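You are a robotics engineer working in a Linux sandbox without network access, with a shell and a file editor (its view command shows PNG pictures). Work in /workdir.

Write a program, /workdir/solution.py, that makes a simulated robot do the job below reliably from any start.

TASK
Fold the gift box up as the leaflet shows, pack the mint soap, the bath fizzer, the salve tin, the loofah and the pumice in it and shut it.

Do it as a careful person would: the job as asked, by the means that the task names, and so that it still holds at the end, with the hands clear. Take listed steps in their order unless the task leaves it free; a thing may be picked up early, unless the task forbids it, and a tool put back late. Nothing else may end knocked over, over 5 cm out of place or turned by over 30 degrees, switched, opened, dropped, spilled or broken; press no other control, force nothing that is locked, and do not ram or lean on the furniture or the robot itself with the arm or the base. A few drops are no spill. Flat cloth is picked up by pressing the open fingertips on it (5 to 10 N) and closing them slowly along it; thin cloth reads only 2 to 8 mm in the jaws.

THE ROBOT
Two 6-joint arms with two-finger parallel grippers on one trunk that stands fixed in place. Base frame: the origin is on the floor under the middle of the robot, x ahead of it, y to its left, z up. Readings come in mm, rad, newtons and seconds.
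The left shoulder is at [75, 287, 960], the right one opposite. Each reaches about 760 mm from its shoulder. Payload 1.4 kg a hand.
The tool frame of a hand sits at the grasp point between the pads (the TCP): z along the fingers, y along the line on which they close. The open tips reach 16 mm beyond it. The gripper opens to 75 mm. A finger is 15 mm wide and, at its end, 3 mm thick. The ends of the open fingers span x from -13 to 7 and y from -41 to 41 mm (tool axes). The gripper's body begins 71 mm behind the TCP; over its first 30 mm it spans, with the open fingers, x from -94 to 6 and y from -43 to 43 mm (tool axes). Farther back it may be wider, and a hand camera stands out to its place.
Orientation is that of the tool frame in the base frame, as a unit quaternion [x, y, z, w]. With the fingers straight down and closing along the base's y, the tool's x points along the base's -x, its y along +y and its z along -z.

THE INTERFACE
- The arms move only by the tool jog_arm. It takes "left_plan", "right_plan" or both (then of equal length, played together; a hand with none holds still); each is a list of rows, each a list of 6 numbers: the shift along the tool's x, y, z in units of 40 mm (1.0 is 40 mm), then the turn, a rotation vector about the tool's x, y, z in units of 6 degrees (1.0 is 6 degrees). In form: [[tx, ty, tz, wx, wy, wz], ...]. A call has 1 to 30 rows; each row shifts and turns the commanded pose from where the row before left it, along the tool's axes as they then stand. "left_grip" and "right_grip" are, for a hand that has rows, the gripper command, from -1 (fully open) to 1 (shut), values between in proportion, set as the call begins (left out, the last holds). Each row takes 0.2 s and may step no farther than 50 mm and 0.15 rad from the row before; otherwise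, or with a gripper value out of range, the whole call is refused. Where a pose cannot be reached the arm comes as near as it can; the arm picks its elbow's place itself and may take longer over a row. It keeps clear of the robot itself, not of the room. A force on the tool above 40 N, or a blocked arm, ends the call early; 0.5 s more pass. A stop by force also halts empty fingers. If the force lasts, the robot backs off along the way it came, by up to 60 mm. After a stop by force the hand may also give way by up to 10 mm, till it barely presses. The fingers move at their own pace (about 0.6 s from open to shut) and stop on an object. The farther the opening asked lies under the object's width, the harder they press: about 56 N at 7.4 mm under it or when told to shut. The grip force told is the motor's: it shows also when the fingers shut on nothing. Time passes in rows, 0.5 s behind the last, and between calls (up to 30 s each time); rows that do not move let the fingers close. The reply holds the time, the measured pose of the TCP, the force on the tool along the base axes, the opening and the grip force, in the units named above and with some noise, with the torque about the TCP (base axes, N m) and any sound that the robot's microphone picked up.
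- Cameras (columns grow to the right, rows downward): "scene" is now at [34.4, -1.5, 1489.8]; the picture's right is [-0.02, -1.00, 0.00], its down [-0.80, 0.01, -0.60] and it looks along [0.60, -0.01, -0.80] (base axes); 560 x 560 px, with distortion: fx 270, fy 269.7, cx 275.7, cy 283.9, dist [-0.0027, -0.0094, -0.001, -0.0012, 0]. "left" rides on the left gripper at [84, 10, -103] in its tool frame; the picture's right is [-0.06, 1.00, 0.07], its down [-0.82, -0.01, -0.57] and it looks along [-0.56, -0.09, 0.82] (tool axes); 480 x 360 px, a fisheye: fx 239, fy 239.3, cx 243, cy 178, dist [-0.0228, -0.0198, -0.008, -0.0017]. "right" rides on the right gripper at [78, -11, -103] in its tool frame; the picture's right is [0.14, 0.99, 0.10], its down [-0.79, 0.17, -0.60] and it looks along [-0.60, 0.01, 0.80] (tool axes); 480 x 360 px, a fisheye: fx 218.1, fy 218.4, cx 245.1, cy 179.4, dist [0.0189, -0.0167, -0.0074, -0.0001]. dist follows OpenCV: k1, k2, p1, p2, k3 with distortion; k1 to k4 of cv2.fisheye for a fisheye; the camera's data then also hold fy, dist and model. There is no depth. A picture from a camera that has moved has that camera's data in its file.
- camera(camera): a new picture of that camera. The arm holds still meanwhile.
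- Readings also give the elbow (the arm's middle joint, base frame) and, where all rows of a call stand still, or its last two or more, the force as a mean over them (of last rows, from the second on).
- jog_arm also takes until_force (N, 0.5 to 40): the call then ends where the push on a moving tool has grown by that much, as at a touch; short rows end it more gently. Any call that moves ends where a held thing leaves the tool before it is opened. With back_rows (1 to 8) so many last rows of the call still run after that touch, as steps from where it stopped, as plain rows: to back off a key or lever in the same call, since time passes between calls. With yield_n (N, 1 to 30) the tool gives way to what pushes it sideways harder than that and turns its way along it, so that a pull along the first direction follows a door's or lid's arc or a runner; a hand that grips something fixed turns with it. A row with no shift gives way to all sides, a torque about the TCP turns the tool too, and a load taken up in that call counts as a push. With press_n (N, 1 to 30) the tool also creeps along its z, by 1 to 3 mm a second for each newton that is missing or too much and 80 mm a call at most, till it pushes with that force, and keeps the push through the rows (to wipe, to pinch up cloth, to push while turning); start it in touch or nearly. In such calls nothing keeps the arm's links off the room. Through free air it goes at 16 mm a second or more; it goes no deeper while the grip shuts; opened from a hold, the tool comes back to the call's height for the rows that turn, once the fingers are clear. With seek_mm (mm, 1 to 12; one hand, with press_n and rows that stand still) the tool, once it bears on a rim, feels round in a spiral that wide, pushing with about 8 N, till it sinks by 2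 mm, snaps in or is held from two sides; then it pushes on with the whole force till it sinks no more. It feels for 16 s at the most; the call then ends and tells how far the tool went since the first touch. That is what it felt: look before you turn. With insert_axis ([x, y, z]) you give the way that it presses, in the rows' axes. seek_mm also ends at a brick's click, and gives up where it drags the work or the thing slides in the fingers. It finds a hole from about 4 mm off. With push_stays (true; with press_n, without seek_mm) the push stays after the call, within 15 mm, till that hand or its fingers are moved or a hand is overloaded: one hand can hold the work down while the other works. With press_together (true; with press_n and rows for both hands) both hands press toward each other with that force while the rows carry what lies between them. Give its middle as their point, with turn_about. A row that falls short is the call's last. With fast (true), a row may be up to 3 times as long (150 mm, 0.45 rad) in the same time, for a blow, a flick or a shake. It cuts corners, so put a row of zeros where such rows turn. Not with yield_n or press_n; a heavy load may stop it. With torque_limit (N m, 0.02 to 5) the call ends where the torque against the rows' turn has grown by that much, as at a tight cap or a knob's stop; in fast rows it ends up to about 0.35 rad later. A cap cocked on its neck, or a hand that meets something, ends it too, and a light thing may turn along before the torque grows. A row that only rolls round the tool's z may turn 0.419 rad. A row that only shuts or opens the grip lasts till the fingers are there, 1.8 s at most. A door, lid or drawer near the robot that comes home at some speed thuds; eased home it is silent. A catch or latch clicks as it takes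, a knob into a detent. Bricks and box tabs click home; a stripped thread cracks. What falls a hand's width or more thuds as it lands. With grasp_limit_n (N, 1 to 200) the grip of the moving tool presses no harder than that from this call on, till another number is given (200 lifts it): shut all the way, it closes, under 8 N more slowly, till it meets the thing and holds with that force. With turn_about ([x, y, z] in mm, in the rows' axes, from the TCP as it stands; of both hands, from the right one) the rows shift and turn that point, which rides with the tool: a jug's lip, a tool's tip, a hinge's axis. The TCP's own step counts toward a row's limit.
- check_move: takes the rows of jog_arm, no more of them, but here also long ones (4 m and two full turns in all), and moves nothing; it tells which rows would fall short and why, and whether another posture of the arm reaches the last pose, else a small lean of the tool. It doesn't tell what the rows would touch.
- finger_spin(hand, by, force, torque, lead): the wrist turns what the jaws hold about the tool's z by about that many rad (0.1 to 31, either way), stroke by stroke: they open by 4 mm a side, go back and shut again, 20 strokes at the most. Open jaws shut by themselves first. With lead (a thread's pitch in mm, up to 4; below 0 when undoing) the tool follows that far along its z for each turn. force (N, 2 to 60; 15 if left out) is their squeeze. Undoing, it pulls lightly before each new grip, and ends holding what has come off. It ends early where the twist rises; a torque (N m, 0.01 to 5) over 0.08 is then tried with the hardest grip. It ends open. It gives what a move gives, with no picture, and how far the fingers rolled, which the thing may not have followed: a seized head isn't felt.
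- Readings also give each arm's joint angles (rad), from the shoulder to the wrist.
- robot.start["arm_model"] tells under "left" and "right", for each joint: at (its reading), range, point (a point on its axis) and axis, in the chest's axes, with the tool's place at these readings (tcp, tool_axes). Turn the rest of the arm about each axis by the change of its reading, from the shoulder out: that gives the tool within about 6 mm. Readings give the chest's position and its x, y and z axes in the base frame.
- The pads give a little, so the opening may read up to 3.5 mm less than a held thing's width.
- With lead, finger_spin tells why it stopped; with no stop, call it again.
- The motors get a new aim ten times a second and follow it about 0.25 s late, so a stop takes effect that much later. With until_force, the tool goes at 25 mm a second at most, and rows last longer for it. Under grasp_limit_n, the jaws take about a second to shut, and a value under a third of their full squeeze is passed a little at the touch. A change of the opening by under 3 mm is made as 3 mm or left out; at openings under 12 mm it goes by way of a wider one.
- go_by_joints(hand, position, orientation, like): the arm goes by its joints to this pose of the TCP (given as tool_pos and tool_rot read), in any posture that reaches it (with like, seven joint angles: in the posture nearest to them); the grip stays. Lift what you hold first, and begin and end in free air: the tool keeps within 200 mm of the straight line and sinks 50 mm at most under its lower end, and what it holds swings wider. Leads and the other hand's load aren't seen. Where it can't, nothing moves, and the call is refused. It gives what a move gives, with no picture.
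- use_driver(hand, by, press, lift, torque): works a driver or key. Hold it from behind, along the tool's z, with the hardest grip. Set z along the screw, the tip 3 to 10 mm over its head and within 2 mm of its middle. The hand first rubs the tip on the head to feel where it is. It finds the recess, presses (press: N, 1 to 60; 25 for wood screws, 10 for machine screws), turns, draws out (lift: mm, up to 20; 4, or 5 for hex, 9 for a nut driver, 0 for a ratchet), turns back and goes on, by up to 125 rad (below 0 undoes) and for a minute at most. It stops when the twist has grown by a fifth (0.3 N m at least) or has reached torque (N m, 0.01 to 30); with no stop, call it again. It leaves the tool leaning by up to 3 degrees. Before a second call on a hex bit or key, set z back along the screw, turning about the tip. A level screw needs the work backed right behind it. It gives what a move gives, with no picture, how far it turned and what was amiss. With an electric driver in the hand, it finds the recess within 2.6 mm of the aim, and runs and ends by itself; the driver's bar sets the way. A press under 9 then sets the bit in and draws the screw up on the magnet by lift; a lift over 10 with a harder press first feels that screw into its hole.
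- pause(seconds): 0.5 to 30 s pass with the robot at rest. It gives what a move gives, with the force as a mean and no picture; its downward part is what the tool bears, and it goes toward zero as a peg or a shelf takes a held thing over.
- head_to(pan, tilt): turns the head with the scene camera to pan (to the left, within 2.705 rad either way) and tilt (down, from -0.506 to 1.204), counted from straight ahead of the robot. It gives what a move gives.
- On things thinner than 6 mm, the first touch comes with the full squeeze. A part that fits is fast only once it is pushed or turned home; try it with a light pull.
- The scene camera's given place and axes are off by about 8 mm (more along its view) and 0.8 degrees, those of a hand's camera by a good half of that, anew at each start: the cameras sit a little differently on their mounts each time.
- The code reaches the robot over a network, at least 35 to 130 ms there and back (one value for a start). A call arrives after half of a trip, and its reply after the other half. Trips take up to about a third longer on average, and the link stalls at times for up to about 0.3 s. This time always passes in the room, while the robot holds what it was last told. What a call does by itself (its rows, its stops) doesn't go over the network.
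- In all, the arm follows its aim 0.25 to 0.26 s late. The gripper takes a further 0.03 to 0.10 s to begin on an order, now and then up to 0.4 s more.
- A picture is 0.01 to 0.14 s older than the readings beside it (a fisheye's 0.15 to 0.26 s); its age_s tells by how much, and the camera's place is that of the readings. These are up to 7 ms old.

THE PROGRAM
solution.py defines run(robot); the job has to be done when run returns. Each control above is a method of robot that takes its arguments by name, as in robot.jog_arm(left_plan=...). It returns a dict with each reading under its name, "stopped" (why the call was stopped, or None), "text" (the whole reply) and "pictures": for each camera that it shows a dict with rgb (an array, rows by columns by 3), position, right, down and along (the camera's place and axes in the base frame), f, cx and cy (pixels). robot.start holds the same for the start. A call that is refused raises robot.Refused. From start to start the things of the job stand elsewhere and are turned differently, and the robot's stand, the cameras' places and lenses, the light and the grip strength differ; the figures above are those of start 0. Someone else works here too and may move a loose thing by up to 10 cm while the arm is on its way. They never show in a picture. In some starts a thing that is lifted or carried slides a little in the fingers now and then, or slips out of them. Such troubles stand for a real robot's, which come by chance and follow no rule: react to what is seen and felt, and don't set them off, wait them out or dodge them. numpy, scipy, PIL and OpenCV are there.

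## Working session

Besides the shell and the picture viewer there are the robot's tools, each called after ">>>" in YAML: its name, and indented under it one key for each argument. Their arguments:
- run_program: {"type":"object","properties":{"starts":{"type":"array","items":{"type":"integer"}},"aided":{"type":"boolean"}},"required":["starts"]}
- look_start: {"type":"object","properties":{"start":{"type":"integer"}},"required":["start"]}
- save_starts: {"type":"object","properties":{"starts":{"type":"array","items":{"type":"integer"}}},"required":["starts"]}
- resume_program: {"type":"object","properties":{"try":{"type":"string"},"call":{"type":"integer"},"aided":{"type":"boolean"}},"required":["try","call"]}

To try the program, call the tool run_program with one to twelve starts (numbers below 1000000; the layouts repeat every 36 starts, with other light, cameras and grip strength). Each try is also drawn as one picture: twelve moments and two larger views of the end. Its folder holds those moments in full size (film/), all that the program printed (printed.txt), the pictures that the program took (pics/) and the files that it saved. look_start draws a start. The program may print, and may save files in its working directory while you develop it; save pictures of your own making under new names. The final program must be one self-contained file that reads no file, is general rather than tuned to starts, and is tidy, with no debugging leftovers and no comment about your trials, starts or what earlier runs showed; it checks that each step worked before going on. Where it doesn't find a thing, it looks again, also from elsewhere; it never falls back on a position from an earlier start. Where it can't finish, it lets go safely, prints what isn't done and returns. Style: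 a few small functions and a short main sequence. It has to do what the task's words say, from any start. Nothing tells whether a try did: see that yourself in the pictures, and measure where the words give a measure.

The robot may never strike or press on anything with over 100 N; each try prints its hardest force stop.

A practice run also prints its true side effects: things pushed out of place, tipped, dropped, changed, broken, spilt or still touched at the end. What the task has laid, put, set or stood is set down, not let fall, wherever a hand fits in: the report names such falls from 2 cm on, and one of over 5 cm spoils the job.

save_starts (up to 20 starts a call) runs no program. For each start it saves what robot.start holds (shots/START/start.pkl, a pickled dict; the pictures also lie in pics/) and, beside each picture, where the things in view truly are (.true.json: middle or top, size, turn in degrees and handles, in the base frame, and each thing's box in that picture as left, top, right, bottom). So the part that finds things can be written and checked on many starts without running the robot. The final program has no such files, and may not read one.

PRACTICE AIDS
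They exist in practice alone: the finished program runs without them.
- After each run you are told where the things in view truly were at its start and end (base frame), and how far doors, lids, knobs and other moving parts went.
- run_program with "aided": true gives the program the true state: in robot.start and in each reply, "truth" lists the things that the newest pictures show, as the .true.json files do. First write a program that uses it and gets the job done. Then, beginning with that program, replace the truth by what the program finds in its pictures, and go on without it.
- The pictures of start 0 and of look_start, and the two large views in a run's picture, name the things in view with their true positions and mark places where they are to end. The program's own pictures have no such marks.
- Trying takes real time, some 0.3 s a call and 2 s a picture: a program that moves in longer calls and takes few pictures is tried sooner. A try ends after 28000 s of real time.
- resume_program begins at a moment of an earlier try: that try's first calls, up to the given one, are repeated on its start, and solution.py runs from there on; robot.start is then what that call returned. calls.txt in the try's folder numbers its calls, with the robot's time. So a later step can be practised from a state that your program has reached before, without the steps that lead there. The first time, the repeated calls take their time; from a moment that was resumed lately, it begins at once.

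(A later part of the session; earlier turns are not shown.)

```bash
cd /workdir; cat dev/vis.py dev/find.py
```

```text
CARD = 3.0
EDGE_NOISE = 1.5
PLAY = [0.15, 0.12, 0.12, 0.3, 0.3, 0.3]


def mirrored(half):
    return list(half) + [(u, -v) for u, v in reversed(half)]


def box_panels():
    """name: (parent, a point of the hinge, its axis, outline), all on the flat blank.

    The box's frame has its origin on the table under the middle of the floor,
    u from the front wall to the lid, v to the left and w up.
    """
    panels = {
        "floor": (None, None, None, mirrored([(-76.5, 96.5), (76.5, 96.5)])),
        "front": ("floor", (-76.5, 0), (0, 1), mirrored([(-126, 98), (-76.5, 98)])),
        "top": ("front", (-126, 0), (0, 1), mirrored([(-132.5, 94.5), (-126, 94.5)])),
        "inner": ("top", (-132.5, 0), (0, 1), mirrored(
            [(-178.6, 35), (-181.8, 37), (-181.8, 69), (-178.6, 71), (-178.6, 91), (-132.5, 94.5)])),
        "back": ("floor", (76.5, 0), (0, -1), mirrored([(76.5, 97), (126, 97)])),
        "lid": ("back", (126, 0), (0, -1), mirrored([(126, 91.5), (268.5, 91.5)])),
        "flap": ("lid", (268.5, 0), (0, -1), mirrored([(268.5, 87), (309, 75)])),
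    }
    for name, s in SIDE.items():
        def on_side(points):
            return [(u, s * v) for u, v in points][::int(s)]
        panels[name + " side"] = ("floor", (0, 96.5 * s), (s, 0), on_side(
            [(-73.2, 96.5), (-73.2, 146), (73.2, 146), (73.2, 96.5)]))
        panels[name + " front ear"] = (name + " side", (-73.2, 0), (0, 1), on_side(
            [(-132, 100), (-132, 134), (-114, 144.3), (-73.2, 144.3), (-73.2, 100)]))
        panels[name + " back ear"] = (name + " side", (73.2, 0), (0, -1), on_side(
            [(73.2, 99.5), (73.2, 144), (110, 144), (128.2, 133), (128.2, 99.5)]))
        panels[name + " wing"] = ("lid", (0, 91.5 * s), (s, 0), on_side(
            [(131, 91.5), (134, 102), (142, 112), (156, 123), (177, 132.3), (246, 132.3), (262, 91.5)]))
    return panels


PANELS = box_panels()
FOLDS = list(PANELS)[1:]


def panel_frames(folds):
    """For each panel the (R, t) that takes flat points to their places at these fold angles."""
    frames = {"floor": (np.eye(3), np.zeros(3))}
    for name, (parent, point, axis, _) in PANELS.items():
        if parent:
            R, t = frames[parent]
            hinge, own = vec(*point, CARD / 2), turn(vec(*axis, 0), folds.get(name, 0.0))
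            frames[name] = (R @ own, R @ (hinge - own @ hinge) + t)
    return frames


def rim_samples(spacing=7.0):
    """Points along the panels' outlines: panel index, place and direction."""
    samples = []
    for index, (_, _, _, outline) in enumerate(PANELS.values()):
        for a, b in zip(outline, outline[1:] + outline[:1]):
            a, b = vec(*a, CARD / 2), vec(*b, CARD / 2)
            count = int(np.linalg.norm(b - a) / spacing)
            for k in range(count):
                samples.append((index, a + (b - a) * (k + 0.5) / count, unit(b - a)))
    return [np.array(column) for column in zip(*samples)]


RIM_PANEL, RIM_POINT, RIM_ALONG = rim_samples()


def disc(radius):
    return cv2.getStructuringElement(cv2.MORPH_ELLIPSE, (2 * radius + 1, 2 * radius + 1))


def finger_edges(opening):
    """For each finger, points on its four edges in the tool's frame."""
    z = np.arange(16.0, -60, -6)
    thickness = np.interp(-z, (-16, 8, 28, 48), (3, 5.5, 14, 23))
    finger = np.concatenate([np.c_[x, opening / 2 + y, z] for x in (6 + 0 * z, z - 21) for y in (0 * z, thickness)])
    return np.array([finger, finger * (1, -1, 1)])


class View:
    """One picture with its lens; mount is the camera's given place on its hand, or else in the base frame."""

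    def __init__(self, name, picture, tool=None, opening=0):
        self.name, self.lens = name, picture
        self.rgb = picture["rgb"].astype(np.float32)
        R = Rot.from_matrix(np.array([picture[k] for k in ("right", "down", "along")]).T).as_matrix()
        self.mount = (R, vec(*picture["position"]))
        self.hidden = np.zeros(self.rgb.shape[:2], np.uint8)
        if tool:
            self.mount = (tool[1].T @ R, tool[1].T @ (self.mount[1] - tool[0]))
            self.joints = joints_for(name, *tool)
            for finger in finger_edges(opening):
                corners = self.pixels((finger - self.mount[1]) @ self.mount[0]).astype(np.int32)
                cv2.fillConvexPoly(self.hidden, cv2.convexHull(corners), 1)
            self.hidden = cv2.dilate(self.hidden, disc(6))

    def pixels(self, X):
        """Pixels of points that are given in the camera's axes."""
        lens, d = self.lens, self.lens["dist"]
        if lens["model"] == "fisheye":
            radius = np.hypot(X[..., 0], X[..., 1]) + 1e-9
            angle = np.arctan2(radius, X[..., 2])
            t = np.minimum(angle, 1.25) ** 2
            scale = angle * (1 + t * (d[0] + t * (d[1] + t * (d[2] + t * d[3])))) / radius
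            x, y = X[..., 0] * scale, X[..., 1] * scale
        else:
            depth = np.maximum(X[..., 2], 1.0)
            a, b = X[..., 0] / depth, X[..., 1] / depth
            r = np.minimum(a * a + b * b, 3.0)
            scale = 1 + r * (d[0] + r * (d[1] + r * d[4]))
            x = a * scale + 2 * d[2] * a * b + d[3] * (r + 2 * a * a)
            y = b * scale + d[2] * (r + 2 * b * b) + 2 * d[3] * a * b
        return np.stack([lens["f"] * x + lens["cx"], lens["fy"] * y + lens["cy"]], -1)


def sample(image, pixels):
    flat = pixels.reshape(len(pixels), -1, 2).astype(np.float32)
    values = cv2.remap(image, flat[..., 0], flat[..., 1], cv2.INTER_LINEAR)
    return values.reshape(pixels.shape[:-1] + image.shape[2:])


def placed(folds, panel, points):
    frames = list(panel_frames(folds).values())
    R, t = np.array([f[0] for f in frames]), np.array([f[1] for f in frames])
    return np.einsum("nij,nj->ni", R[panel], points) + t[panel]


def silhouette(view, R, t, folds):
    """The rim points on the box's outline in a picture, where R and t take box points to the camera."""
    height, width = view.rgb.shape[:2]
    mask = np.zeros((2 * height, 2 * width), np.uint8)
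    for (_, _, _, outline), (Rp, tp) in zip(PANELS.values(), panel_frames(folds).values()):
        ring = np.array([np.linspace(vec(*a, CARD / 2), vec(*b, CARD / 2), 8)
                         for a, b in zip(outline, outline[1:] + outline[:1])]).reshape(-1, 3)
        cv2.fillPoly(mask, [np.round(2 * view.pixels((ring @ Rp.T + tp) @ R.T + t)).astype(np.int32)], 255)

    middle, further = (view.pixels(placed(folds, RIM_PANEL, points) @ R.T + t) for points in (RIM_POINT, RIM_POINT + RIM_ALONG))
    length = np.linalg.norm(further - middle, axis=1, keepdims=True) + 1e-9
    normal, steps = (further - middle)[:, ::-1] * vec(1, -1) / length, vec(1.5, 3, 5)[:, None]
    ahead, behind = (sample(mask, 2 * (middle[:, None] + s * steps * normal[:, None])) > 127 for s in (1, -1))
    normal *= np.where(ahead.all(1), -1, 1)[:, None]
    keep = (ahead.all(1) & ~behind.any(1)) | (behind.all(1) & ~ahead.any(1))
    keep &= (length[:, 0] > 0.12) & (middle > 4).all(1) & (middle < vec(width - 5, height - 5)).all(1)
    keep &= sample(view.hidden, middle[None])[0] == 0
    return RIM_PANEL[keep], RIM_POINT[keep], normal[keep]


def hue_of(colours):
    """The hue from red (0) to yellow (1), and where there is light or colour enough to tell it."""
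    red, green, blue = np.moveaxis(colours, -1, 0)
    chroma = abs(red - np.minimum(green, blue))
    glare = 0.6 * np.maximum(green - 180, 0)
    return (green - blue) / (chroma + 5 + glare), (chroma > 14) | (red > 190)


def edge_offsets(view, pixels, normal, reach):
    """How far along each normal the card's edge lies in the picture, how clear it is, and whether no finger hides it.

    In light and in shade the card is less yellow than the wood; the whole change of colour then places the edge exactly.
    """
    window = 2 * int(3 + reach / 4)
    steps = np.arange(-2 * reach - window, 2 * reach + window + 1) / 2
    across = normal[:, ::-1] * vec(1, -1)
    line = pixels[:, None] + steps[:, None] * normal[:, None]
    colours = np.mean([sample(view.rgb, line + k * across[:, None]) for k in range(-3, 4)], 0)
    hue, lit = hue_of(colours)
    card, wood = max(np.percentile(hue[:, :window], 40), -0.05), np.percentile(hue[:, -window:], 60)
    contrast = np.interp(wood - card, (0.08, 0.36, 1.0), (0.08, 0.36, 0.66))
    cardlike = np.where(lit, np.clip(1 - (hue - card) / contrast, 0.15, 0.85), 0.5)
    before, after = (sliding_window_view(cardlike, window, 1)[:, part].mean(-1) for part in (slice(-window - 1), slice(window + 1, None)))
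    score = np.minimum(before - 0.5, 0.5 - after) + (before - after) / 2
    best = np.argmax(score * (1 - 0.3 * (steps[window:-window] / reach) ** 2), 1)
    rows, at = np.arange(len(best)), best + window
    near = colours[rows[:, None], at[:, None] + np.arange(-5, 6)]
    change = (np.diff(near, axis=1) ** 2).sum(-1) ** 2 + 1e-6
    fine = change @ np.arange(-2.25, 2.3, 0.5) / change.sum(1)
    return steps[at] + fine, np.clip(3 * score[rows, best] - 0.5, 0, 1), lit[:, len(steps) // 2 + vec(-6, 0, 6).astype(int)].all(1)


def fit_outline(view, model, start, reaches):
    """Fit model(z) -> (R, t, folds) to the box's outline, where z is standard normal beforehand.

    Gives z, what the picture tells about it (an information matrix) and the share of the outline that was met.
    """
    z = start.copy()
    for reach in reaches:
        panel, points, normal = silhouette(view, *model(z))
        if len(points) < 12:
            return z, None, 0.0

        def shown(values):
            R, t, folds = model(values)
            return view.pixels(placed(folds, panel, points) @ R.T + t)

        pixels = shown(z)
        offsets, clear, lit = edge_offsets(view, pixels, normal, reach)
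        J = np.array([((shown(z + d) - pixels) * normal).sum(1) / 0.01 for d in 0.01 * np.eye(len(z))]).T
        change = np.zeros(len(z))
        for scale in reach * vec(1.5, 0.9, 0.6, 0.45, 0.3, 0.3):
            weight = clear / (1 + ((offsets - J @ change) / scale) ** 2) ** 2 / ((0.3 * reach) ** 2 + EDGE_NOISE ** 2)
            information = J.T @ (J * weight[:, None])
            change = np.linalg.solve(information + np.eye(len(z)), J.T @ (weight * offsets) - z)
        z = z + change
    met = (clear > 0.3) & (np.abs(offsets - J @ change) < (2.6 if view.name in SIDE else 1.6))
    return z, information, met.sum() / max((lit | met).sum(), 0.6 * len(met), 12)


def nudged(R, t, x):
    """A frame shifted by x[:3] (mm) and turned by x[3:6] (degrees) in its own axes."""
    return R @ Rot.from_rotvec(np.radians(x[3:6])).as_matrix(), t + R @ x[:3]


def fingertip(view, guess):
    """The pixel of the point of the dark finger near a guess, or None against a dark ground."""
    grid = np.stack(np.meshgrid(np.arange(-26, 26, 0.25), np.arange(-26, 30, 0.25)), -1) + guess
    red = sample(view.rgb[..., 0], grid)
    bright, dark = np.percentile(red[:100], 30), np.percentile(red, 4)
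    if bright < 2.5 * dark + 20:
        return None
    _, labels, stats, _ = cv2.connectedComponentsWithStats((red < (bright + dark) / 2).astype(np.uint8))
    finger = 1 + np.argmax(stats[1:, 4])
    top = stats[finger, 1]
    if top == 0 or top + stats[finger, 3] < len(red):
        return None
    columns = np.nonzero(labels[top:top + 8] == finger)[1]
    return vec(grid[0, columns, 0].mean(), grid[top, 0, 1])


class Belief:
    """A Kalman filter over the box's place and folds and the errors of the arms and cameras."""

    def __init__(self):
        spreads = {"box": [15, 15, 8, 3], "scene mount": [5, 5, 12, 0.7, 0.7, 0.7]}
        for hand in SIDE:
            spreads[hand + " joints"] = [0.7, 1, 1.3, 4, 1.8, 3.2]
            spreads[hand + " play"] = PLAY
            spreads[hand + " foot"] = [2.5, 3, 2]
            spreads[hand + " mount"] = [2.6, 2.6, 7, 0.4, 0.4, 0.4]
        spreads.update({name: [0.0] for name in FOLDS})
        ends = np.cumsum([len(s) for s in spreads.values()])
        self.at = {name: np.arange(end - len(s), end) for (name, s), end in zip(spreads.items(), ends)}
        self.mean = np.zeros(ends[-1])
        self.cov = np.diag(np.concatenate(list(spreads.values())) ** 2.0)
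        for hand in SIDE:
            self.tie_foot(hand)

    def tie_foot(self, hand):
        """An arm reads truest in the middle of its working space: there its shift makes up for its joints' errors."""
        middle, mix = vec(310, 245 * SIDE[hand], 840), np.eye(len(self.mean))
        moved, _ = pose_for(hand, joints_for(hand, middle, DOWN) + np.radians(np.eye(6)))
        mix[np.ix_(self.at[hand + " foot"], self.at[hand + " joints"])] = (middle - moved).T
        self.cov = mix @ self.cov @ mix.T

    def get(self, name, x=None):
        return (self.mean if x is None else x)[self.at[name]]

    def reset(self, name, value, spread):
        at = self.at[name]
        self.mean[at], self.cov[at], self.cov[:, at] = value, 0, 0
        self.cov[at, at] = np.square(spread)

    def expect(self, folds):
        """Take the likely (angle, spread) of some panels."""
        for name, (angle, spread) in folds.items():
            self.reset(name, angle, spread)

    def loosen(self, name, spread):
        self.cov[self.at[name], self.at[name]] += np.square(spread)

    def folds(self, x=None):
        return {name: self.get(name, x)[0] for name in FOLDS}

    def box(self, x=None):
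        place = self.get("box", x)
        return turn("z", place[3]), place[:3]

    def joint_error(self, hand, x=None):
        return np.radians(self.get(hand + " joints", x) + self.get(hand + " play", x))

    def tool(self, hand, q, x=None):
        """Where the tool truly is at these joint readings."""
        p, R = pose_for(hand, q + self.joint_error(hand, x))
        return p + self.get(hand + " foot", x), R

    def joints(self, hand, p, R):
        """The joint readings at which the tool truly has a pose."""
        return joints_for(hand, p - self.get(hand + " foot"), R) - self.joint_error(hand)

    def margins(self, hand, p, R):
        """What is left at a pose to each joint's limit and to full stretch (degrees), and to the plate (mm)."""
        q = self.joints(hand, p, R)
        angles = np.concatenate([q - JOINT_RANGE[:, 0], JOINT_RANGE[:, 1] - q, q[..., 2:3] - 0.5], -1)
        return np.concatenate([np.degrees(angles), off_plate(hand, p, R)], -1)

    def slack(self, hand, p, R):
        return self.margins(hand, p, R).min(-1)

    def camera(self, view, x=None):
        """Where the camera truly was for a picture."""
        R, p = nudged(*view.mount, self.get(view.name + " mount", x))
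        if view.name not in SIDE:
            return R, p
        tool_p, tool_R = self.tool(view.name, view.joints, x)
        return tool_R @ R, tool_p + tool_R @ p

    def observe(self, predict, seen, noise):
        """Take in a measurement that predict(x) foretells, unless it is far off."""
        expected = predict(self.mean)
        H = np.array([(predict(self.mean + d) - expected) / 1e-3 for d in 1e-3 * np.eye(len(self.mean))]).T
        inverse = np.linalg.inv(H @ self.cov @ H.T + noise ** 2 * np.eye(len(H)))
        if (seen - expected) @ inverse @ (seen - expected) > 25:
            return False
        gain = self.cov @ H.T @ inverse
        self.mean, self.cov = self.mean + gain @ (seen - expected), self.cov - gain @ H @ self.cov
        return True

    def see_fingers(self, view, opening):
        """Place the hand's camera by the two fingertips in its picture."""
        tips = np.array([[6.0, s * (opening / 2 + 1.6), 16.0] for s in (-1, 1)])

        def predict(x):
            R, p = nudged(*view.mount, self.get(view.name + " mount", x))
            return view.pixels((tips - p) @ R).ravel()

        found = [fingertip(view, guess) for guess in predict(self.mean).reshape(2, 2)]
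        return all(tip is not None for tip in found) and self.observe(predict, np.ravel(found), 0.8)

    def see_box(self, view, enough=0.5):
        """Match the box to a picture; tells the share of its outline that was met."""
        used = np.concatenate([at for name, at in self.at.items()
                               if name == "box" or name in FOLDS or name.startswith(view.name)])
        sizes, axes = np.linalg.eigh(self.cov[np.ix_(used, used)])
        basis = self.cov[:, used] @ axes[:, sizes > 1e-5] / np.sqrt(sizes[sizes > 1e-5])

        def model(z):
            x = self.mean + basis @ z
            (camera_R, camera_p), (box_R, box_p) = self.camera(view, x), self.box(x)
            return camera_R.T @ box_R, camera_R.T @ (box_p - camera_p), self.folds(x)

        count = basis.shape[1]
        starts = [np.zeros(count)] * 2 + list(np.random.default_rng(0).normal(size=(8, count)))
        best = (None, None, 0.0)
        for k, start in enumerate(starts):
            fit = fit_outline(view, model, start, (20, 13, 8, 5, 3, 3) if k else (8, 5, 3, 3))
            best = fit if fit[2] > best[2] + 0.01 else best
            if best[2] > 0.95 - 0.03 * k:
                break
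        z, information, share = best
        if share >= enough:
            gained = np.eye(count) - np.linalg.inv(information + np.eye(count))
            self.mean, self.cov = self.mean + basis @ z, self.cov - basis @ gained @ basis.T
        return share


CELL = 4.0
MAP = np.stack(np.meshgrid(np.arange(100, 920, CELL), np.arange(-560, 800, CELL), indexing="ij"), -1)
BOARD = np.array(mirrored([(-120, 85), (120, 85)]), float)


def from_above(belief, view, places, height):
    """A picture's colours at (x, y) places of a level plane."""
    R, p = belief.camera(view)
    return sample(view.rgb, view.pixels((np.insert(places, 2, height, -1) - p) @ R))


def slopes(image, blur=1.0):
    smooth = cv2.GaussianBlur(image.astype(np.float32), (0, 0), blur)
    return np.array(np.gradient(smooth, axis=(0, 1)))


def drawn(outlines, shape, middle, heading):
    """A mask of outlines (mm) that are turned by a heading and laid about a cell."""
    mask = np.zeros(shape, np.uint8)
    for outline in outlines:
        cells = outline @ turn("z", heading)[:2, :2].T / CELL + middle
        cv2.fillPoly(mask, [np.round(16 * cells[:, ::-1]).astype(np.int32)], 1, shift=4)
    return mask


def best_match(image, outlines, headings, allowed=True):
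    """The x, y and heading at which outlines best enclose something bright on the map, and how well (up to 1)."""
    seen = slopes(image)
    seen /= np.linalg.norm(seen, axis=0) + 0.01 * (image.mean() + 25)
    best = (None, -1.0)
    for heading in headings:
        shape = slopes(drawn(outlines, (181, 181), 90, heading))
        score = sum(cv2.filter2D(a, -1, b, borderType=cv2.BORDER_CONSTANT) for a, b in zip(seen, shape))
        score *= allowed / np.linalg.norm(shape, axis=0).sum()
        cell = np.unravel_index(score.argmax(), score.shape)
        if score[cell] > best[1]:
            best = (vec(*MAP[cell], heading), score[cell])
    return best


def box_outlines(belief, view):
    """What the box's panels hide of the table from a camera, in the box's frame."""
    box_R, box_p = belief.box()
    eye = box_R.T @ (belief.camera(view)[1] - box_p)
    outlines = []
    for (_, _, _, outline), (R, t) in zip(PANELS.values(), panel_frames(belief.folds()).values()):
        rays = np.insert(vec(*outline), 2, CARD, 1) @ R.T + t - eye
        outlines.append((eye - rays * eye[2] / rays[:, 2:])[:, :2])
    return outlines


def find_box(belief, view, folds, lost):
    """Match the box with such folds to a scene picture, near its last place or else farther off.

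    Gives the share of the outline that was met and the belief that goes with it.
    """
    near = deepcopy(belief)
    near.expect(folds)
    near.loosen("box", (12, 12, 0, 3))
    far, share = deepcopy(near), near.see_box(view)
    if share > 0.8:
        return share, near
    x, y, height, heading = far.get("box")
    colours, (sweep, reach) = from_above(far, view, MAP, height), (180, 450) if lost else (60, 160)
    (x, y, heading), _ = best_match(colours[..., 2] - 0.4 * colours[..., 1], box_outlines(far, view),
                                    heading + np.arange(-sweep, sweep, 3), np.linalg.norm(MAP - (x, y), axis=-1) < reach)
    far.mean[far.at["box"]] = x, y, height, heading
    return max((share, near), (far.see_box(view) - 0.05, far), key=lambda match: match[0])


def ear_clearness(belief, view, name, angles):
    """How clearly a picture shows the cut top edge of an ear at each of some angles."""
    (camera_R, camera_p), (box_R, box_p) = belief.camera(view), belief.box()
    contrast = np.linalg.norm(slopes(np.log(view.rgb[..., 1] + 30), 0.7), axis=0).clip(max=0.12)
    edge = np.linspace((85, 144, CARD / 2), (112, 144, CARD / 2), 12) * (*np.sign(PANELS[name][3][0]), 1)
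    edges = np.array([edge @ R.T + t for R, t in (panel_frames({**belief.folds(), name: angle})[name] for angle in angles)])
    return sample(contrast, view.pixels((edges @ box_R.T + box_p - camera_p) @ camera_R)).mean(1)


def ear_angle(belief, views, name, likely):
    """An ear's angle; a tucked ear is no part of the box's outline, so it is found by its own edge."""
    angles = np.arange(-24, 106, 2)
    clearness = sum(ear_clearness(belief, view, name, angles) for view in views)
    return angles[np.argmax(clearness * np.where(abs(angles - likely) < 16, 1.15, 1))]


def bare_wood(colours, box):
    """Masks of the table's bare wood and of the things on it; the wood is known by its colour round the box."""
    near, red = cv2.dilate(box, disc(4)), colours[..., 0]
    around = (cv2.dilate(box, disc(12)) > near) & (red > 0.6 * np.median(red[box > 0]))
    warmth = cv2.GaussianBlur(np.log((red + 30) / (colours[..., 2] + 30)), (0, 0), 1)
    usual, bright = np.median(warmth[around]), np.median(red[around])
    sharp = np.linalg.norm(slopes(np.log(colours + 30), 0.8), axis=0).max(-1) > 0.05
    other = (warmth < usual - 0.05 - 0.35 * abs(usual)) | (red < 0.45 * bright) | sharp
    other = cv2.morphologyEx(other.astype(np.uint8) & (1 - near), cv2.MORPH_CLOSE, disc(4))
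    _, regions, stats, _ = cv2.connectedComponentsWithStats(other)
    things = other & (stats[regions, cv2.CC_STAT_AREA] > 400)
    wood = cv2.morphologyEx((1 - things) & (red > 0.7 * bright) & (1 - near), cv2.MORPH_OPEN, disc(4))
    _, regions = cv2.connectedComponents(wood | near)
    return wood & (regions == np.median(regions[box > 0])), things


def hull(mask):
    return cv2.fillConvexPoly(0 * mask, cv2.convexHull(cv2.findNonZero(mask)), 1)


def depth_in(mask):
    return CELL * cv2.distanceTransform(mask, cv2.DIST_L2, 5)


class Table:
    """What a scene picture tells of the room round the box: the table's top, the things on it and the treats' board."""

    def __init__(self, belief, view):
        x, y, height, heading = belief.get("box")
        colours = from_above(belief, view, MAP, height)
        box = self.mask(box_outlines(belief, view), (x, y, heading))
        wood, things = bare_wood(colours, box)
        self.board = None
        self.find_board(belief, view)
        things &= (cv2.erode(hull(wood), disc(4)) > 0) | (MAP[..., 0] > 450)
        things = binary_fill_holes(cv2.morphologyEx(things, cv2.MORPH_OPEN, disc(2))) | self.mask([BOARD], self.board)
        top = hull(wood | self.mask([vec(*PANELS["floor"][3])], (x, y, heading)))
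        self.inside, self.clear = depth_in(top), depth_in(1 - things) - depth_in(things)

    def find_board(self, belief, view):
        """The board is the dark oblong under the treats, or near where it last lay."""
        level = belief.get("box")[2] + BOARD_HEIGHT
        if self.board is None:
            treats = spot_treats(belief, view, vec(420, -60, level), 380, 2)[:TREAT_COUNT]
            self.board = np.median([treat.place for treat in treats], 0)
        near = np.linalg.norm(MAP - self.board[:2], axis=-1) < 115
        self.board, _ = best_match(255 - from_above(belief, view, MAP, level)[..., 0], [BOARD], range(0, 180, 3), near)

    @staticmethod
    def mask(outlines, place):
        return drawn(outlines, MAP.shape[:2], (vec(*place[:2]) - MAP[0, 0]) / CELL, place[2])

    @staticmethod
    def least(image, points, stations):
        """The lowest value of a map under points of the box, for each station (x, y, heading) of the box."""
        R, p = station_frames(stations, 0)
        cells = np.round(((points @ np.swapaxes(R, 1, 2) + p[:, None])[..., :2] - MAP[0, 0]) / CELL).astype(int)
        cells = np.clip(cells, 0, np.array(image.shape) - 1)
        return image[cells[..., 0], cells[..., 1]].min(1)


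def station_frames(stations, height):
    R = Rot.from_rotvec(np.radians(stations[:, 2:]) * vec(0, 0, 1)).as_matrix()
    return R, np.insert(stations[:, :2], 2, height, 1)


TREAT_COUNT = 5
TREAT_HEIGHT, BOARD_HEIGHT = 22.0, 9.0
TREAT_SHAPES = [(0, size, size) for size in (41, 44, 47, 51, 55)]
TREAT_SHAPES += [(heading, *size) for heading in range(0, 180, 10) for size in ((53, 35), (58, 38), (63, 42))]


class Treat:
    """A round or oblong thing; place is the middle of its underside."""

    def __init__(self, place, heading, length, width, score=1.0):
        self.place, self.heading, self.length, self.width, self.score = vec(*place), heading, length, width, score

    def room(self, points):
        """How far points lie beside it."""
        d = (points - self.place) @ turn("z", self.heading)
        return np.hypot(np.maximum(abs(d[..., 0]) - (self.length - self.width) / 2, 0), d[..., 1]) - self.width / 2


def edge_field(image, faint):
    """The directions of an image's edges as complex numbers of doubled angle, so that light and dark do not matter."""
    down, across = slopes(image, 0.8)
    slope = np.atleast_3d(down + 1j * across)
    return (slope ** 2).sum(-1) / ((abs(slope) ** 2).sum(-1) + faint ** 2)


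def treat_outline(heading, length, width):
    angles, squareness = np.arange(0, 360, 10), 1 if length == width else 0.72
    ring = np.c_[cos(angles), sin(angles)]
    return (np.sign(ring) * abs(ring) ** squareness * (length / 2, width / 2)) @ turn("z", heading)[:2, :2].T


def rim_field(points, cell):
    """The edge field of the hull of points."""
    half = int(48 / cell)
    corners = np.round(4 * (points[:, ::-1] / cell + half) + 1.5).astype(np.int32)
    mask = cv2.fillConvexPoly(np.zeros((8 * half + 4,) * 2, np.float32), cv2.convexHull(corners), 1)
    rim = edge_field(cv2.resize(mask, None, fx=0.25, fy=0.25, interpolation=cv2.INTER_AREA), 1)
    return rim / abs(rim).sum()


def stands_out(belief, view, treat):
    """The share of a treat's surroundings that differs from it in colour."""
    ring = treat_outline(treat.heading, treat.length, treat.width)
    inside, outside = np.log(30 + from_above(belief, view, treat.place[:2] + vec(0.6 * ring, 1.3 * ring), treat.place[2] + TREAT_HEIGHT))
    return np.mean(abs(outside - np.median(inside, 0)).max(1) > 0.1)


def spot_treats(belief, view, middle, reach, cell=1.5):
    """The treats that a picture shows within reach of a point of the level they lie on, the clearest first."""
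    steps = np.arange(-reach - 44, reach + 44, cell)
    grid = np.stack(np.meshgrid(steps, steps, indexing="ij"), -1) + middle[:2]
    edges = edge_field(np.log(from_above(belief, view, grid, middle[2] + TREAT_HEIGHT / 2) + 30), 0.012 * cell)
    ray = middle - belief.camera(view)[1]
    slant, scores = -0.4 * TREAT_HEIGHT * ray[:2] / ray[2], []
    for shape in TREAT_SHAPES:
        ring = treat_outline(*shape)
        rim = (rim_field(ring + slant, cell) + rim_field(np.r_[ring + slant, ring - slant], cell)) / 2
        scores.append(cv2.filter2D(edges.real, -1, rim.real) + cv2.filter2D(edges.imag, -1, rim.imag))
    best, shapes, treats = np.max(scores, 0), np.argmax(scores, 0), []
    best[abs(grid - middle[:2]).max(-1) > reach] = 0
    while best.max() > 0.35:
        at = np.unravel_index(best.argmax(), best.shape)
        treats.append(Treat((*grid[at], middle[2]), *TREAT_SHAPES[shapes[at]]))
        treats[-1].score = best[at] * stands_out(belief, view, treats[-1])
        best[np.linalg.norm(grid - grid[at], axis=-1) < 36] = 0
    return sorted(treats, key=lambda treat: -treat.score)
```

```bash
cd /workdir; cat dev/kin.py dev/rig.py
```

```text
import re
from collections import Counter, namedtuple
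from contextlib import suppress
from copy import deepcopy
from functools import partial
from itertools import product

import cv2
import numpy as np
from numpy.lib.stride_tricks import sliding_window_view
from scipy.ndimage import binary_fill_holes
from scipy.optimize import least_squares
from scipy.spatial.transform import Rotation as Rot

SIDE = {"left": 1.0, "right": -1.0}
OTHER = {"left": "right", "right": "left"}
JOINT_RANGE = np.array([[-2.583, 3.019], [-1.536, 2.059], [0.035, 3.054],
                        [-1.536, 1.536], [0.035, 3.107], [-2.059, 2.059]])
UPPER_ARM, FOREARM, FOREARM_BEND = 264.0, np.hypot(245, 60), np.arctan2(60, 245)
HAND_PARTS = np.array([[84, 0, -104, 30], [30, 0, -135, 22], [-44, 0, -122, 36], [-44, 0, -166, 42], [-15, 0, -30, 24],
                       [-78, 28, -88, 20], [-78, -28, -88, 20], [-10, 28, -88, 20], [-10, -28, -88, 20]], float)
BODY_CORNERS = np.array([[-94, 43, -71], [-94, -43, -71]], float)
ARM_RADII = np.r_[65, 60, 50, 45, 45, 48, 45, HAND_PARTS[:, 3]]
SHOULDER = {hand: np.array([60, 300 * side, 960]) for hand, side in SIDE.items()}
WRIST = np.array([44.0, 0, 166.3])
STIFFNESS = np.array([80, 80, 80, 10, 10, 10]) * 1000.0
PLATE_FRONT, PLATE_TOP = 165.0, 900.0
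DOWN = np.diag([-1.0, 1.0, -1.0])


def vec(*values):
    return np.array(values, float)


def unit(v):
    return np.asarray(v, float) / np.linalg.norm(v)


def sin(degrees):
    return np.sin(np.radians(degrees))


def cos(degrees):
    return np.cos(np.radians(degrees))


def turn(axis, degrees):
    """Rotation matrix about a named axis or a vector."""
    axis = np.eye(3)["xyz".index(axis)] if isinstance(axis, str) else unit(axis)
    return cv2.Rodrigues(axis * np.radians(degrees))[0]


def joints_for(hand, p, R):
    """The six joint angles that put the tool at a pose (or at each of many), or stretch the arm toward it."""
    side = SIDE[hand]
    x, y, z = np.moveaxis(p - R @ WRIST - SHOULDER[hand], -1, 0)
    azimuth = np.arctan2(y, x)
    c, s = np.cos(azimuth)[..., None], np.sin(azimuth)[..., None]
    ahead, aside = c * R[..., 0, :] + s * R[..., 1, :], c * R[..., 1, :] - s * R[..., 0, :]
    pitch = np.arctan2(-R[..., 2, 2], ahead[..., 2])
    yaw, roll = np.arcsin(np.clip(aside[..., 2], -1, 1)), np.arctan2(aside[..., 0], aside[..., 1])
    out, up = np.hypot(x, y) - 20 - 74 * np.cos(pitch), z + 74 * np.sin(pitch)
    cosine = (out ** 2 + up ** 2 - UPPER_ARM ** 2 - FOREARM ** 2) / (2 * UPPER_ARM * FOREARM)
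    bend = np.arccos(np.clip(cosine, -1, 1))
    shoulder = np.arctan2(out, up) - np.arctan2(FOREARM * np.sin(bend), UPPER_ARM + FOREARM * np.cos(bend))
    elbow = bend + FOREARM_BEND - np.maximum(cosine - 1, 0)
    return np.stack([-side * azimuth, shoulder, elbow, pitch - shoulder - elbow + np.pi / 2,
                     np.pi / 2 + side * yaw, -side * roll], -1)


def arm_balls(hand, p, R):
    """The middles of balls that cover the forearm and the hand."""
    q = np.moveaxis(joints_for(hand, p, R), -1, 0)[..., None]
    fore, pitch, swing = q[1] + q[2] - FOREARM_BEND, q[1] + q[2] + q[3] - np.pi / 2, -SIDE[hand] * q[0]
    along, motor = FOREARM * vec(0, 0.2, 0.4, 0.6, 0.8, 1, 1), vec(0, 0, 0, 0, 0, 0, 92)
    out = 20 + UPPER_ARM * np.sin(q[1]) + along * np.sin(fore) + motor * np.cos(pitch - 0.74)
    up = UPPER_ARM * np.cos(q[1]) + along * np.cos(fore) - motor * np.sin(pitch - 0.74)
    forearm = np.stack([out * np.cos(swing), out * np.sin(swing), up], -1) + SHOULDER[hand]
    return np.concatenate([forearm, HAND_PARTS[:, :3] @ np.swapaxes(R, -1, -2) + p[..., None, :]], -2)


def off_plate(hand, p, R):
    """How far the arm's parts keep from the robot's own mounting plate."""
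    balls = np.concatenate([arm_balls(hand, p, R), BODY_CORNERS @ np.swapaxes(R, -1, -2) + p[..., None, :]], -2)
    return np.maximum(balls[..., 0] - PLATE_FRONT, balls[..., 2] - PLATE_TOP) - np.r_[ARM_RADII, 10, 10]


def gap(one, other):
    """The clearance between the balls of two arms."""
    apart = np.linalg.norm(one[..., None, :] - other[..., None, :, :], axis=-1)
    return (apart - ARM_RADII[:, None] - ARM_RADII).min((-1, -2))


def pose_for(hand, q):
    """The tool's pose at six joint angles, or at each of many sets."""
    side, q = SIDE[hand], q.T
    fore, pitch, swing = q[1] + q[2] - FOREARM_BEND, q[1] + q[2] + q[3] - np.pi / 2, -side * q[0]
    out = 20 + UPPER_ARM * np.sin(q[1]) + FOREARM * np.sin(fore) + 74 * np.cos(pitch)
    up = UPPER_ARM * np.cos(q[1]) + FOREARM * np.cos(fore) - 74 * np.sin(pitch)
    R = Rot.from_euler("ZYZ", vec(swing, pitch, side * (q[4] - np.pi / 2)).T)
    R = (R * Rot.from_euler("XY", vec(-side * q[5], 0 * pitch + np.pi / 2).T)).as_matrix()
    return SHOULDER[hand] + vec(out * np.cos(swing), out * np.sin(swing), up).T + R @ WRIST, R


def flexed(hand, q, force, point=vec(0, 0, 0), torque=vec(0, 0, 0)):
    """The joint angles to ask of the soft arm so that, held at q, a point of its tool pushes with a force."""
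    (p, R), work = pose_for(hand, q), []
    for step in np.eye(6) * 1e-5:
        p1, R1 = pose_for(hand, q + step)
        swing = Rot.from_matrix(R1 @ np.swapaxes(R, -1, -2)).as_rotvec()
        work.append(((p1 - p + (R1 - R) @ point) * force + swing * torque).sum(-1))
    return q + np.transpose(work) / 1e-5 / STIFFNESS


TIP = vec(0, 0, 16)
OPEN, SHUT = 75.0, 0.0
GAZES = [(0.2, 1.1), (0.7, 1.0), (-0.3, 1.0)]


def hand_turn(yaw=0.0, ahead=0.0, aside=0.0):
    """A tool orientation: fingers down, then leant ahead and to the left, then turned about the vertical."""
    return turn("z", yaw) @ turn("x", aside) @ turn("y", -ahead) @ DOWN


class Aim:
    """Where a point of the tool is to be, how the tool is turned there and the force it is to push with."""

    def __init__(self, place, R, force=(0, 0, 0), point=TIP):
        self.place, self.R, self.force, self.point = vec(*place), R, vec(*force), vec(*point)

    def within(self, R, p):
        return Aim(R @ self.place + p, R @ self.R, R @ self.force, self.point)

    def pose(self, R, p):
        """The tool's pose for this aim in a frame, or in each of many."""
        return R @ (self.place - self.R @ self.point) + p, R @ self.R

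    def shifted(self, *shift):
        return Aim(self.place + shift, self.R, self.force, self.point)

    def pressing(self, force):
        return Aim(self.place, self.R, (0, 0, -force), self.point)

    def toward(self, other, share):
        place = self.place + self.R @ (other.point - self.point)
        swing = Rot.from_rotvec(share * Rot.from_matrix(other.R @ self.R.T).as_rotvec()).as_matrix()
        return Aim(place + share * (other.place - place), swing @ self.R,
                   self.force + share * (other.force - self.force), other.point)


class Stopped(Exception):
    """A motion could not be carried through."""


class Unfinished(Exception):
    """The job cannot go on."""


class Rig:
    """The robot, moved by true places and forces."""

    def __init__(self, robot):
        self.robot, self.reading, self.belief = robot, robot.start, Belief()
        self.command, self.aim, self.asked = {}, {}, dict.fromkeys(SIDE, OPEN)
        self.trim = {hand: np.zeros(6) for hand in SIDE}
        self.heard, self.tries, self.packed = "", Counter(), []
        self.table, self.gaze, self.doubted = None, None, False
        for hand in SIDE:
            self.take_over(hand)

    def read_pose(self, hand):
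        return vec(*self.reading[hand + "_tool_pos"]), Rot.from_quat(self.reading[hand + "_tool_rot"]).as_matrix()

    def joints(self, hand):
        return joints_for(hand, *self.read_pose(hand))

    def opening(self, hand):
        return self.reading[hand + "_gripper_width"]

    def take_over(self, hand):
        """Go on from where the arm stands."""
        push = -vec(*self.reading[hand + "_ft_force"])
        loaded = np.linalg.norm(push) > 6
        self.command[hand] = self.felt_command(hand) if loaded else self.read_pose(hand)
        self.aim[hand] = Aim(*self.belief.tool(hand, self.joints(hand)), push * loaded, (0, 0, 0))

    def felt_command(self, hand):
        """The pose that the motors are pulling toward, going by their torques."""
        force, torque = (-vec(*self.reading[hand + key]) for key in ("_ft_force", "_wrist_torque"))
        return pose_for(hand, flexed(hand, self.joints(hand), force, torque=1000 * torque))

    def joints_at(self, hand, aim):
        return self.belief.joints(hand, *aim.pose(*BASE))

    def eased(self, hand, aim):
        """The aim with its orientation changed as little as the arm needs to get there."""
        def turned(x):
            return cv2.Rodrigues(x)[0] @ aim.R

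        def faults(x):
            left = self.belief.margins(hand, aim.place - turned(x) @ aim.point, turned(x))
            return np.r_[x * vec(3, 3, 2), np.minimum(left - 5, 0)]

        if not faults(np.zeros(3)).any():
            return aim
        return Aim(aim.place, turned(least_squares(faults, np.zeros(3), x_scale=0.2, max_nfev=60).x), aim.force, aim.point)

    def command_for(self, hand, aim):
        """The pose to command so that the soft arm, held at the aim, pushes with its force."""
        q = self.joints_at(hand, aim)
        if aim.force.any():
            q = flexed(hand, q, aim.force, aim.point)
        return pose_for(hand, np.clip(q + self.trim[hand], JOINT_RANGE[:, 0] + 0.03, JOINT_RANGE[:, 1] - 0.03))

    def row_to(self, hand, aim):
        (p, R), (to_p, to_R) = self.command[hand], self.command_for(hand, aim)
        shift, swing = R.T @ (to_p - p), Rot.from_matrix(R.T @ to_R).as_rotvec()
        shift, swing = shift / max(1, np.linalg.norm(shift) / 48), swing / max(1, np.linalg.norm(swing) / 0.148)
        self.command[hand] = (p + R @ shift, R @ Rot.from_rotvec(swing).as_matrix())
        return np.r_[shift / 40, np.degrees(swing) / 6].tolist()

    def row_count(self, hand, aim, speed):
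        (p, R), (to_p, to_R) = self.command[hand], self.command_for(hand, aim)
        return max(np.linalg.norm(to_p - p) / (0.2 * speed), Rot.from_matrix(R.T @ to_R).magnitude() / min(0.12, speed / 650))

    def move(self, paths, speed=150, grip=None, frame=None, **options):
        """Lead the hands through their aims (in the box's frame), in step; tells whether nothing stopped them."""
        frame = frame or self.belief.box()
        plans, stages = {hand: [] for hand in paths}, []
        for stage, aims in enumerate(zip(*paths.values())):
            goals = {hand: self.eased(hand, aim.within(*frame)) for hand, aim in zip(paths, aims)}
            count = int(max(self.row_count(hand, goal, speed) for hand, goal in goals.items())) + 1
            stages += [stage] * count
            for hand, goal in goals.items():
                plans[hand] += [self.row_to(hand, self.aim[hand].toward(goal, (k + 1) / count)) for k in range(count)]
                self.aim[hand] = goal
        for hand, opening in (grip or {}).items():
            options.update(self.grip_order(hand, opening))
        for first in range(0, len(stages), 30):
            part = {hand + "_plan": rows[first:first + 30] for hand, rows in plans.items()}
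            if not self.note(self.robot.jog_arm(**part, **options)):
                row = re.search(r"row (\d+)", self.reading["stopped"] or "")
                rest = row and {hand: aims[stages[first + int(row[1]) - 1]:] for hand, aims in paths.items()}
                return bool(rest) and self.move(rest, speed, None, frame, **options)
        return True

    def grip_order(self, hand, opening):
        self.asked[hand] = opening
        return {hand + "_grip": float(np.clip(1 - 2 * opening / OPEN, -1, 1))}

    def note(self, reading):
        """Take in a reply; tells whether the robot still holds the poses that it was sent to."""
        self.reading = reading
        self.heard += str(reading.get("heard", ""))
        lost = [hand for hand in SIDE
                if reading["stopped"] or hand + " hand out of reach" in reading["text"] or self.gave_up_push(hand)]
        for hand in lost:
            self.take_over(hand)
        harmless = any(f"({hand} hand): the held thing left" in str(reading["stopped"]) and self.asked[hand] > 10 for hand in SIDE)
        if reading["stopped"] and not harmless:
            raise Stopped(reading["stopped"])
        return not lost

    def gave_up_push(self, hand):
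        asked, felt = np.linalg.norm(self.aim[hand].force), np.linalg.norm(self.reading[hand + "_ft_force"])
        return asked > 15 and felt < 5 and np.linalg.norm(self.read_pose(hand)[0] - self.command[hand][0]) > 25

    def go(self, hand, *aims, grip=None, **options):
        return self.move({hand: aims}, grip=None if grip is None else {hand: grip}, **options)

    def travel(self, hand, aim, frame=None, **options):
        """Go to an aim through free air, turning the wrist the way that its joints allow."""
        start, goal = self.aim[hand], self.eased(hand, aim.within(*(frame or self.belief.box())))
        q, to_q = (joints_for(hand, a.place - a.R @ a.point, a.R) for a in (start, goal))
        shares = np.linspace(0, 1, int(np.abs(to_q - q).max() / 0.5) + 2)[1:-1]
        way = [Aim(start.toward(goal, k).place, pose_for(hand, q + k * (to_q - q))[1], point=goal.point) for k in shares]
        return self.go(hand, *way, goal, frame=BASE, **options)

    def park(self, hand):
        if np.linalg.norm(self.aim[hand].place - PARK[hand].place) > 5:
            self.travel(hand, PARK[hand], BASE, speed=220)

    def stay(self, hand, **options):
        return self.go(hand, self.aim[hand], frame=BASE, **options)

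    def pause(self, seconds):
        self.note(self.robot.pause(seconds=seconds))

    def grip(self, hand, opening, limit=200):
        """Set the fingers and wait for them."""
        self.note(self.robot.jog_arm(**{hand + "_plan": [[0.0] * 6]}, **self.grip_order(hand, opening), grasp_limit_n=limit))

    def check(self, hand, least, most):
        """Make sure that the fingers hold something of such a width."""
        if not least <= self.opening(hand) <= most:
            raise Stopped("the fingers missed")

    def lag(self, hand):
        """What is left of a hand's way to its aim, in the box's axes."""
        p, R = self.belief.tool(hand, self.joints(hand))
        return (self.aim[hand].place - p - R @ self.aim[hand].point) @ self.belief.box()[0]

    def arrived(self, hand, within):
        return np.linalg.norm(self.lag(hand)) < within

    def check_place(self, hand, within):
        if not self.arrived(hand, within):
            raise Stopped("something is in the way")

    def feel_floor(self, hand):
        """Learn the table's height from a fingertip that is pressing on the card."""
        q, point = self.joints(hand), self.aim[hand].point

        def height(x):
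            p, R = self.belief.tool(hand, q, x)
            return (p + R @ point - self.belief.box(x)[1])[2:]

        self.belief.loosen(hand + " foot", (0, 0, 0.7))
        if not self.belief.observe(height, CARD / 2, 1.2) and height(None)[0] < -15:
            raise Stopped("the card gave way")

    def clicked(self):
        return "click" in self.heard

    def resync(self, hand):
        """In free air: make sure that the robot's commanded pose is the one on record."""
        p, R = self.command[hand]
        try:
            self.note(self.robot.go_by_joints(hand=hand, position=p.tolist(), like=self.reading[hand + "_joint angles"],
                                              orientation=Rot.from_matrix(R).as_quat().tolist()))
        except self.robot.Refused:
            pass

    def settle(self, hand, within=1.5, keep=False):
        """Work off what friction and loads leave between a hand and its aim; with keep, later moves allow for it too."""
        for _ in range(5):
            goal, q = self.joints_at(hand, self.aim[hand]), self.joints(hand)
            if np.linalg.norm(pose_for(hand, goal)[0] - pose_for(hand, q)[0]) < within:
                break
            self.trim[hand] = np.clip(self.trim[hand] + 0.8 * (goal - q), -0.1, 0.1)
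            self.stay(hand)
        self.trim[hand] *= keep

    def picture(self, camera):
        self.pause(0.5)
        picture = self.robot.camera(camera=camera)["pictures"][camera]
        if camera not in SIDE:
            return View(camera, picture)
        view = View(camera, picture, self.read_pose(camera), self.opening(camera))
        self.belief.reset(camera + " play", 0, PLAY)
        if self.opening(camera) > 70:
            self.belief.see_fingers(view, self.opening(camera))
        return view

    def expect(self, folds):
        self.belief.expect(folds)

    def look(self, hand):
        """Place the box finely by a hand's camera; tells whether it was recognised."""
        self.belief.loosen("box", (3, 3, 0, 1))
        return self.belief.see_box(self.picture(hand), 0.55) >= 0.55

    def overview(self, outcomes=({},), lost=False):
        """Take the hands out of the way and find the box from the head, folded as one of some outcomes; gives the picture."""
        for hand in SIDE:
            self.park(hand)
        for pan, tilt in GAZES:
            if (pan, tilt) != self.gaze:
                self.gaze = pan, tilt
                self.note(self.robot.head_to(pan=pan, tilt=tilt))
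            view = self.picture("scene")
            matches = [find_box(self.belief, view, folds, lost) for folds in outcomes]
            share, belief = max(matches, key=lambda match: match[0] + 0.06 * (match is matches[0]))
            if share >= 0.5:
                self.belief = belief
                return view
            for name, angle in self.belief.folds().items():
                self.belief.loosen(name, 6 * (angle > 5))
        raise Unfinished("the box is not to be seen")

    def approach(self, hand, aim, opening=OPEN):
        """Come to where a motion begins and see from there how the box lies now."""
        self.travel(hand, aim, grip=opening, speed=220, grasp_limit_n=200)
        self.resync(hand)
        if not self.look(hand) and not self.doubted:
            self.doubted = True
            raise Stopped("the box is not where it was")

    def review(self, close, folds, *others):
        """After a motion, see from the head and in a close picture how the box lies.

        folds gives the likely (angle, spread) of the panels that were worked on; others are less likely outcomes.
        """
        self.doubted = False
        far = self.overview((folds, *others))
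        finer = deepcopy(self.belief)
        finer.loosen("box", (5, 5, 0, 1.5))
        finer.expect({} if others else folds)
        if finer.see_box(close) >= 0.5:
            self.belief = finer
        for name, (angle, spread) in folds.items():
            if "ear" in name and spread > 10:
                self.belief.reset(name, ear_angle(self.belief, (close, far), name, angle), 3)

    def let_go(self):
        """Open the fingers a little and draw the hands back and up."""
        for hand in SIDE:
            aim = self.aim[hand]
            self.trim[hand] *= 0
            if np.linalg.norm(aim.place - PARK[hand].place) > 60:
                self.grip(hand, self.opening(hand) + 20)
                self.go(hand, Aim(aim.place, aim.R, point=aim.point).shifted(*(vec(0, 0, 60) - 40 * aim.R[:, 2])), frame=BASE)


BASE = (np.eye(3), np.zeros(3))
PARK = {"left": Aim((250, 560, 940), DOWN), "right": Aim((280, -480, 940), DOWN)}
```

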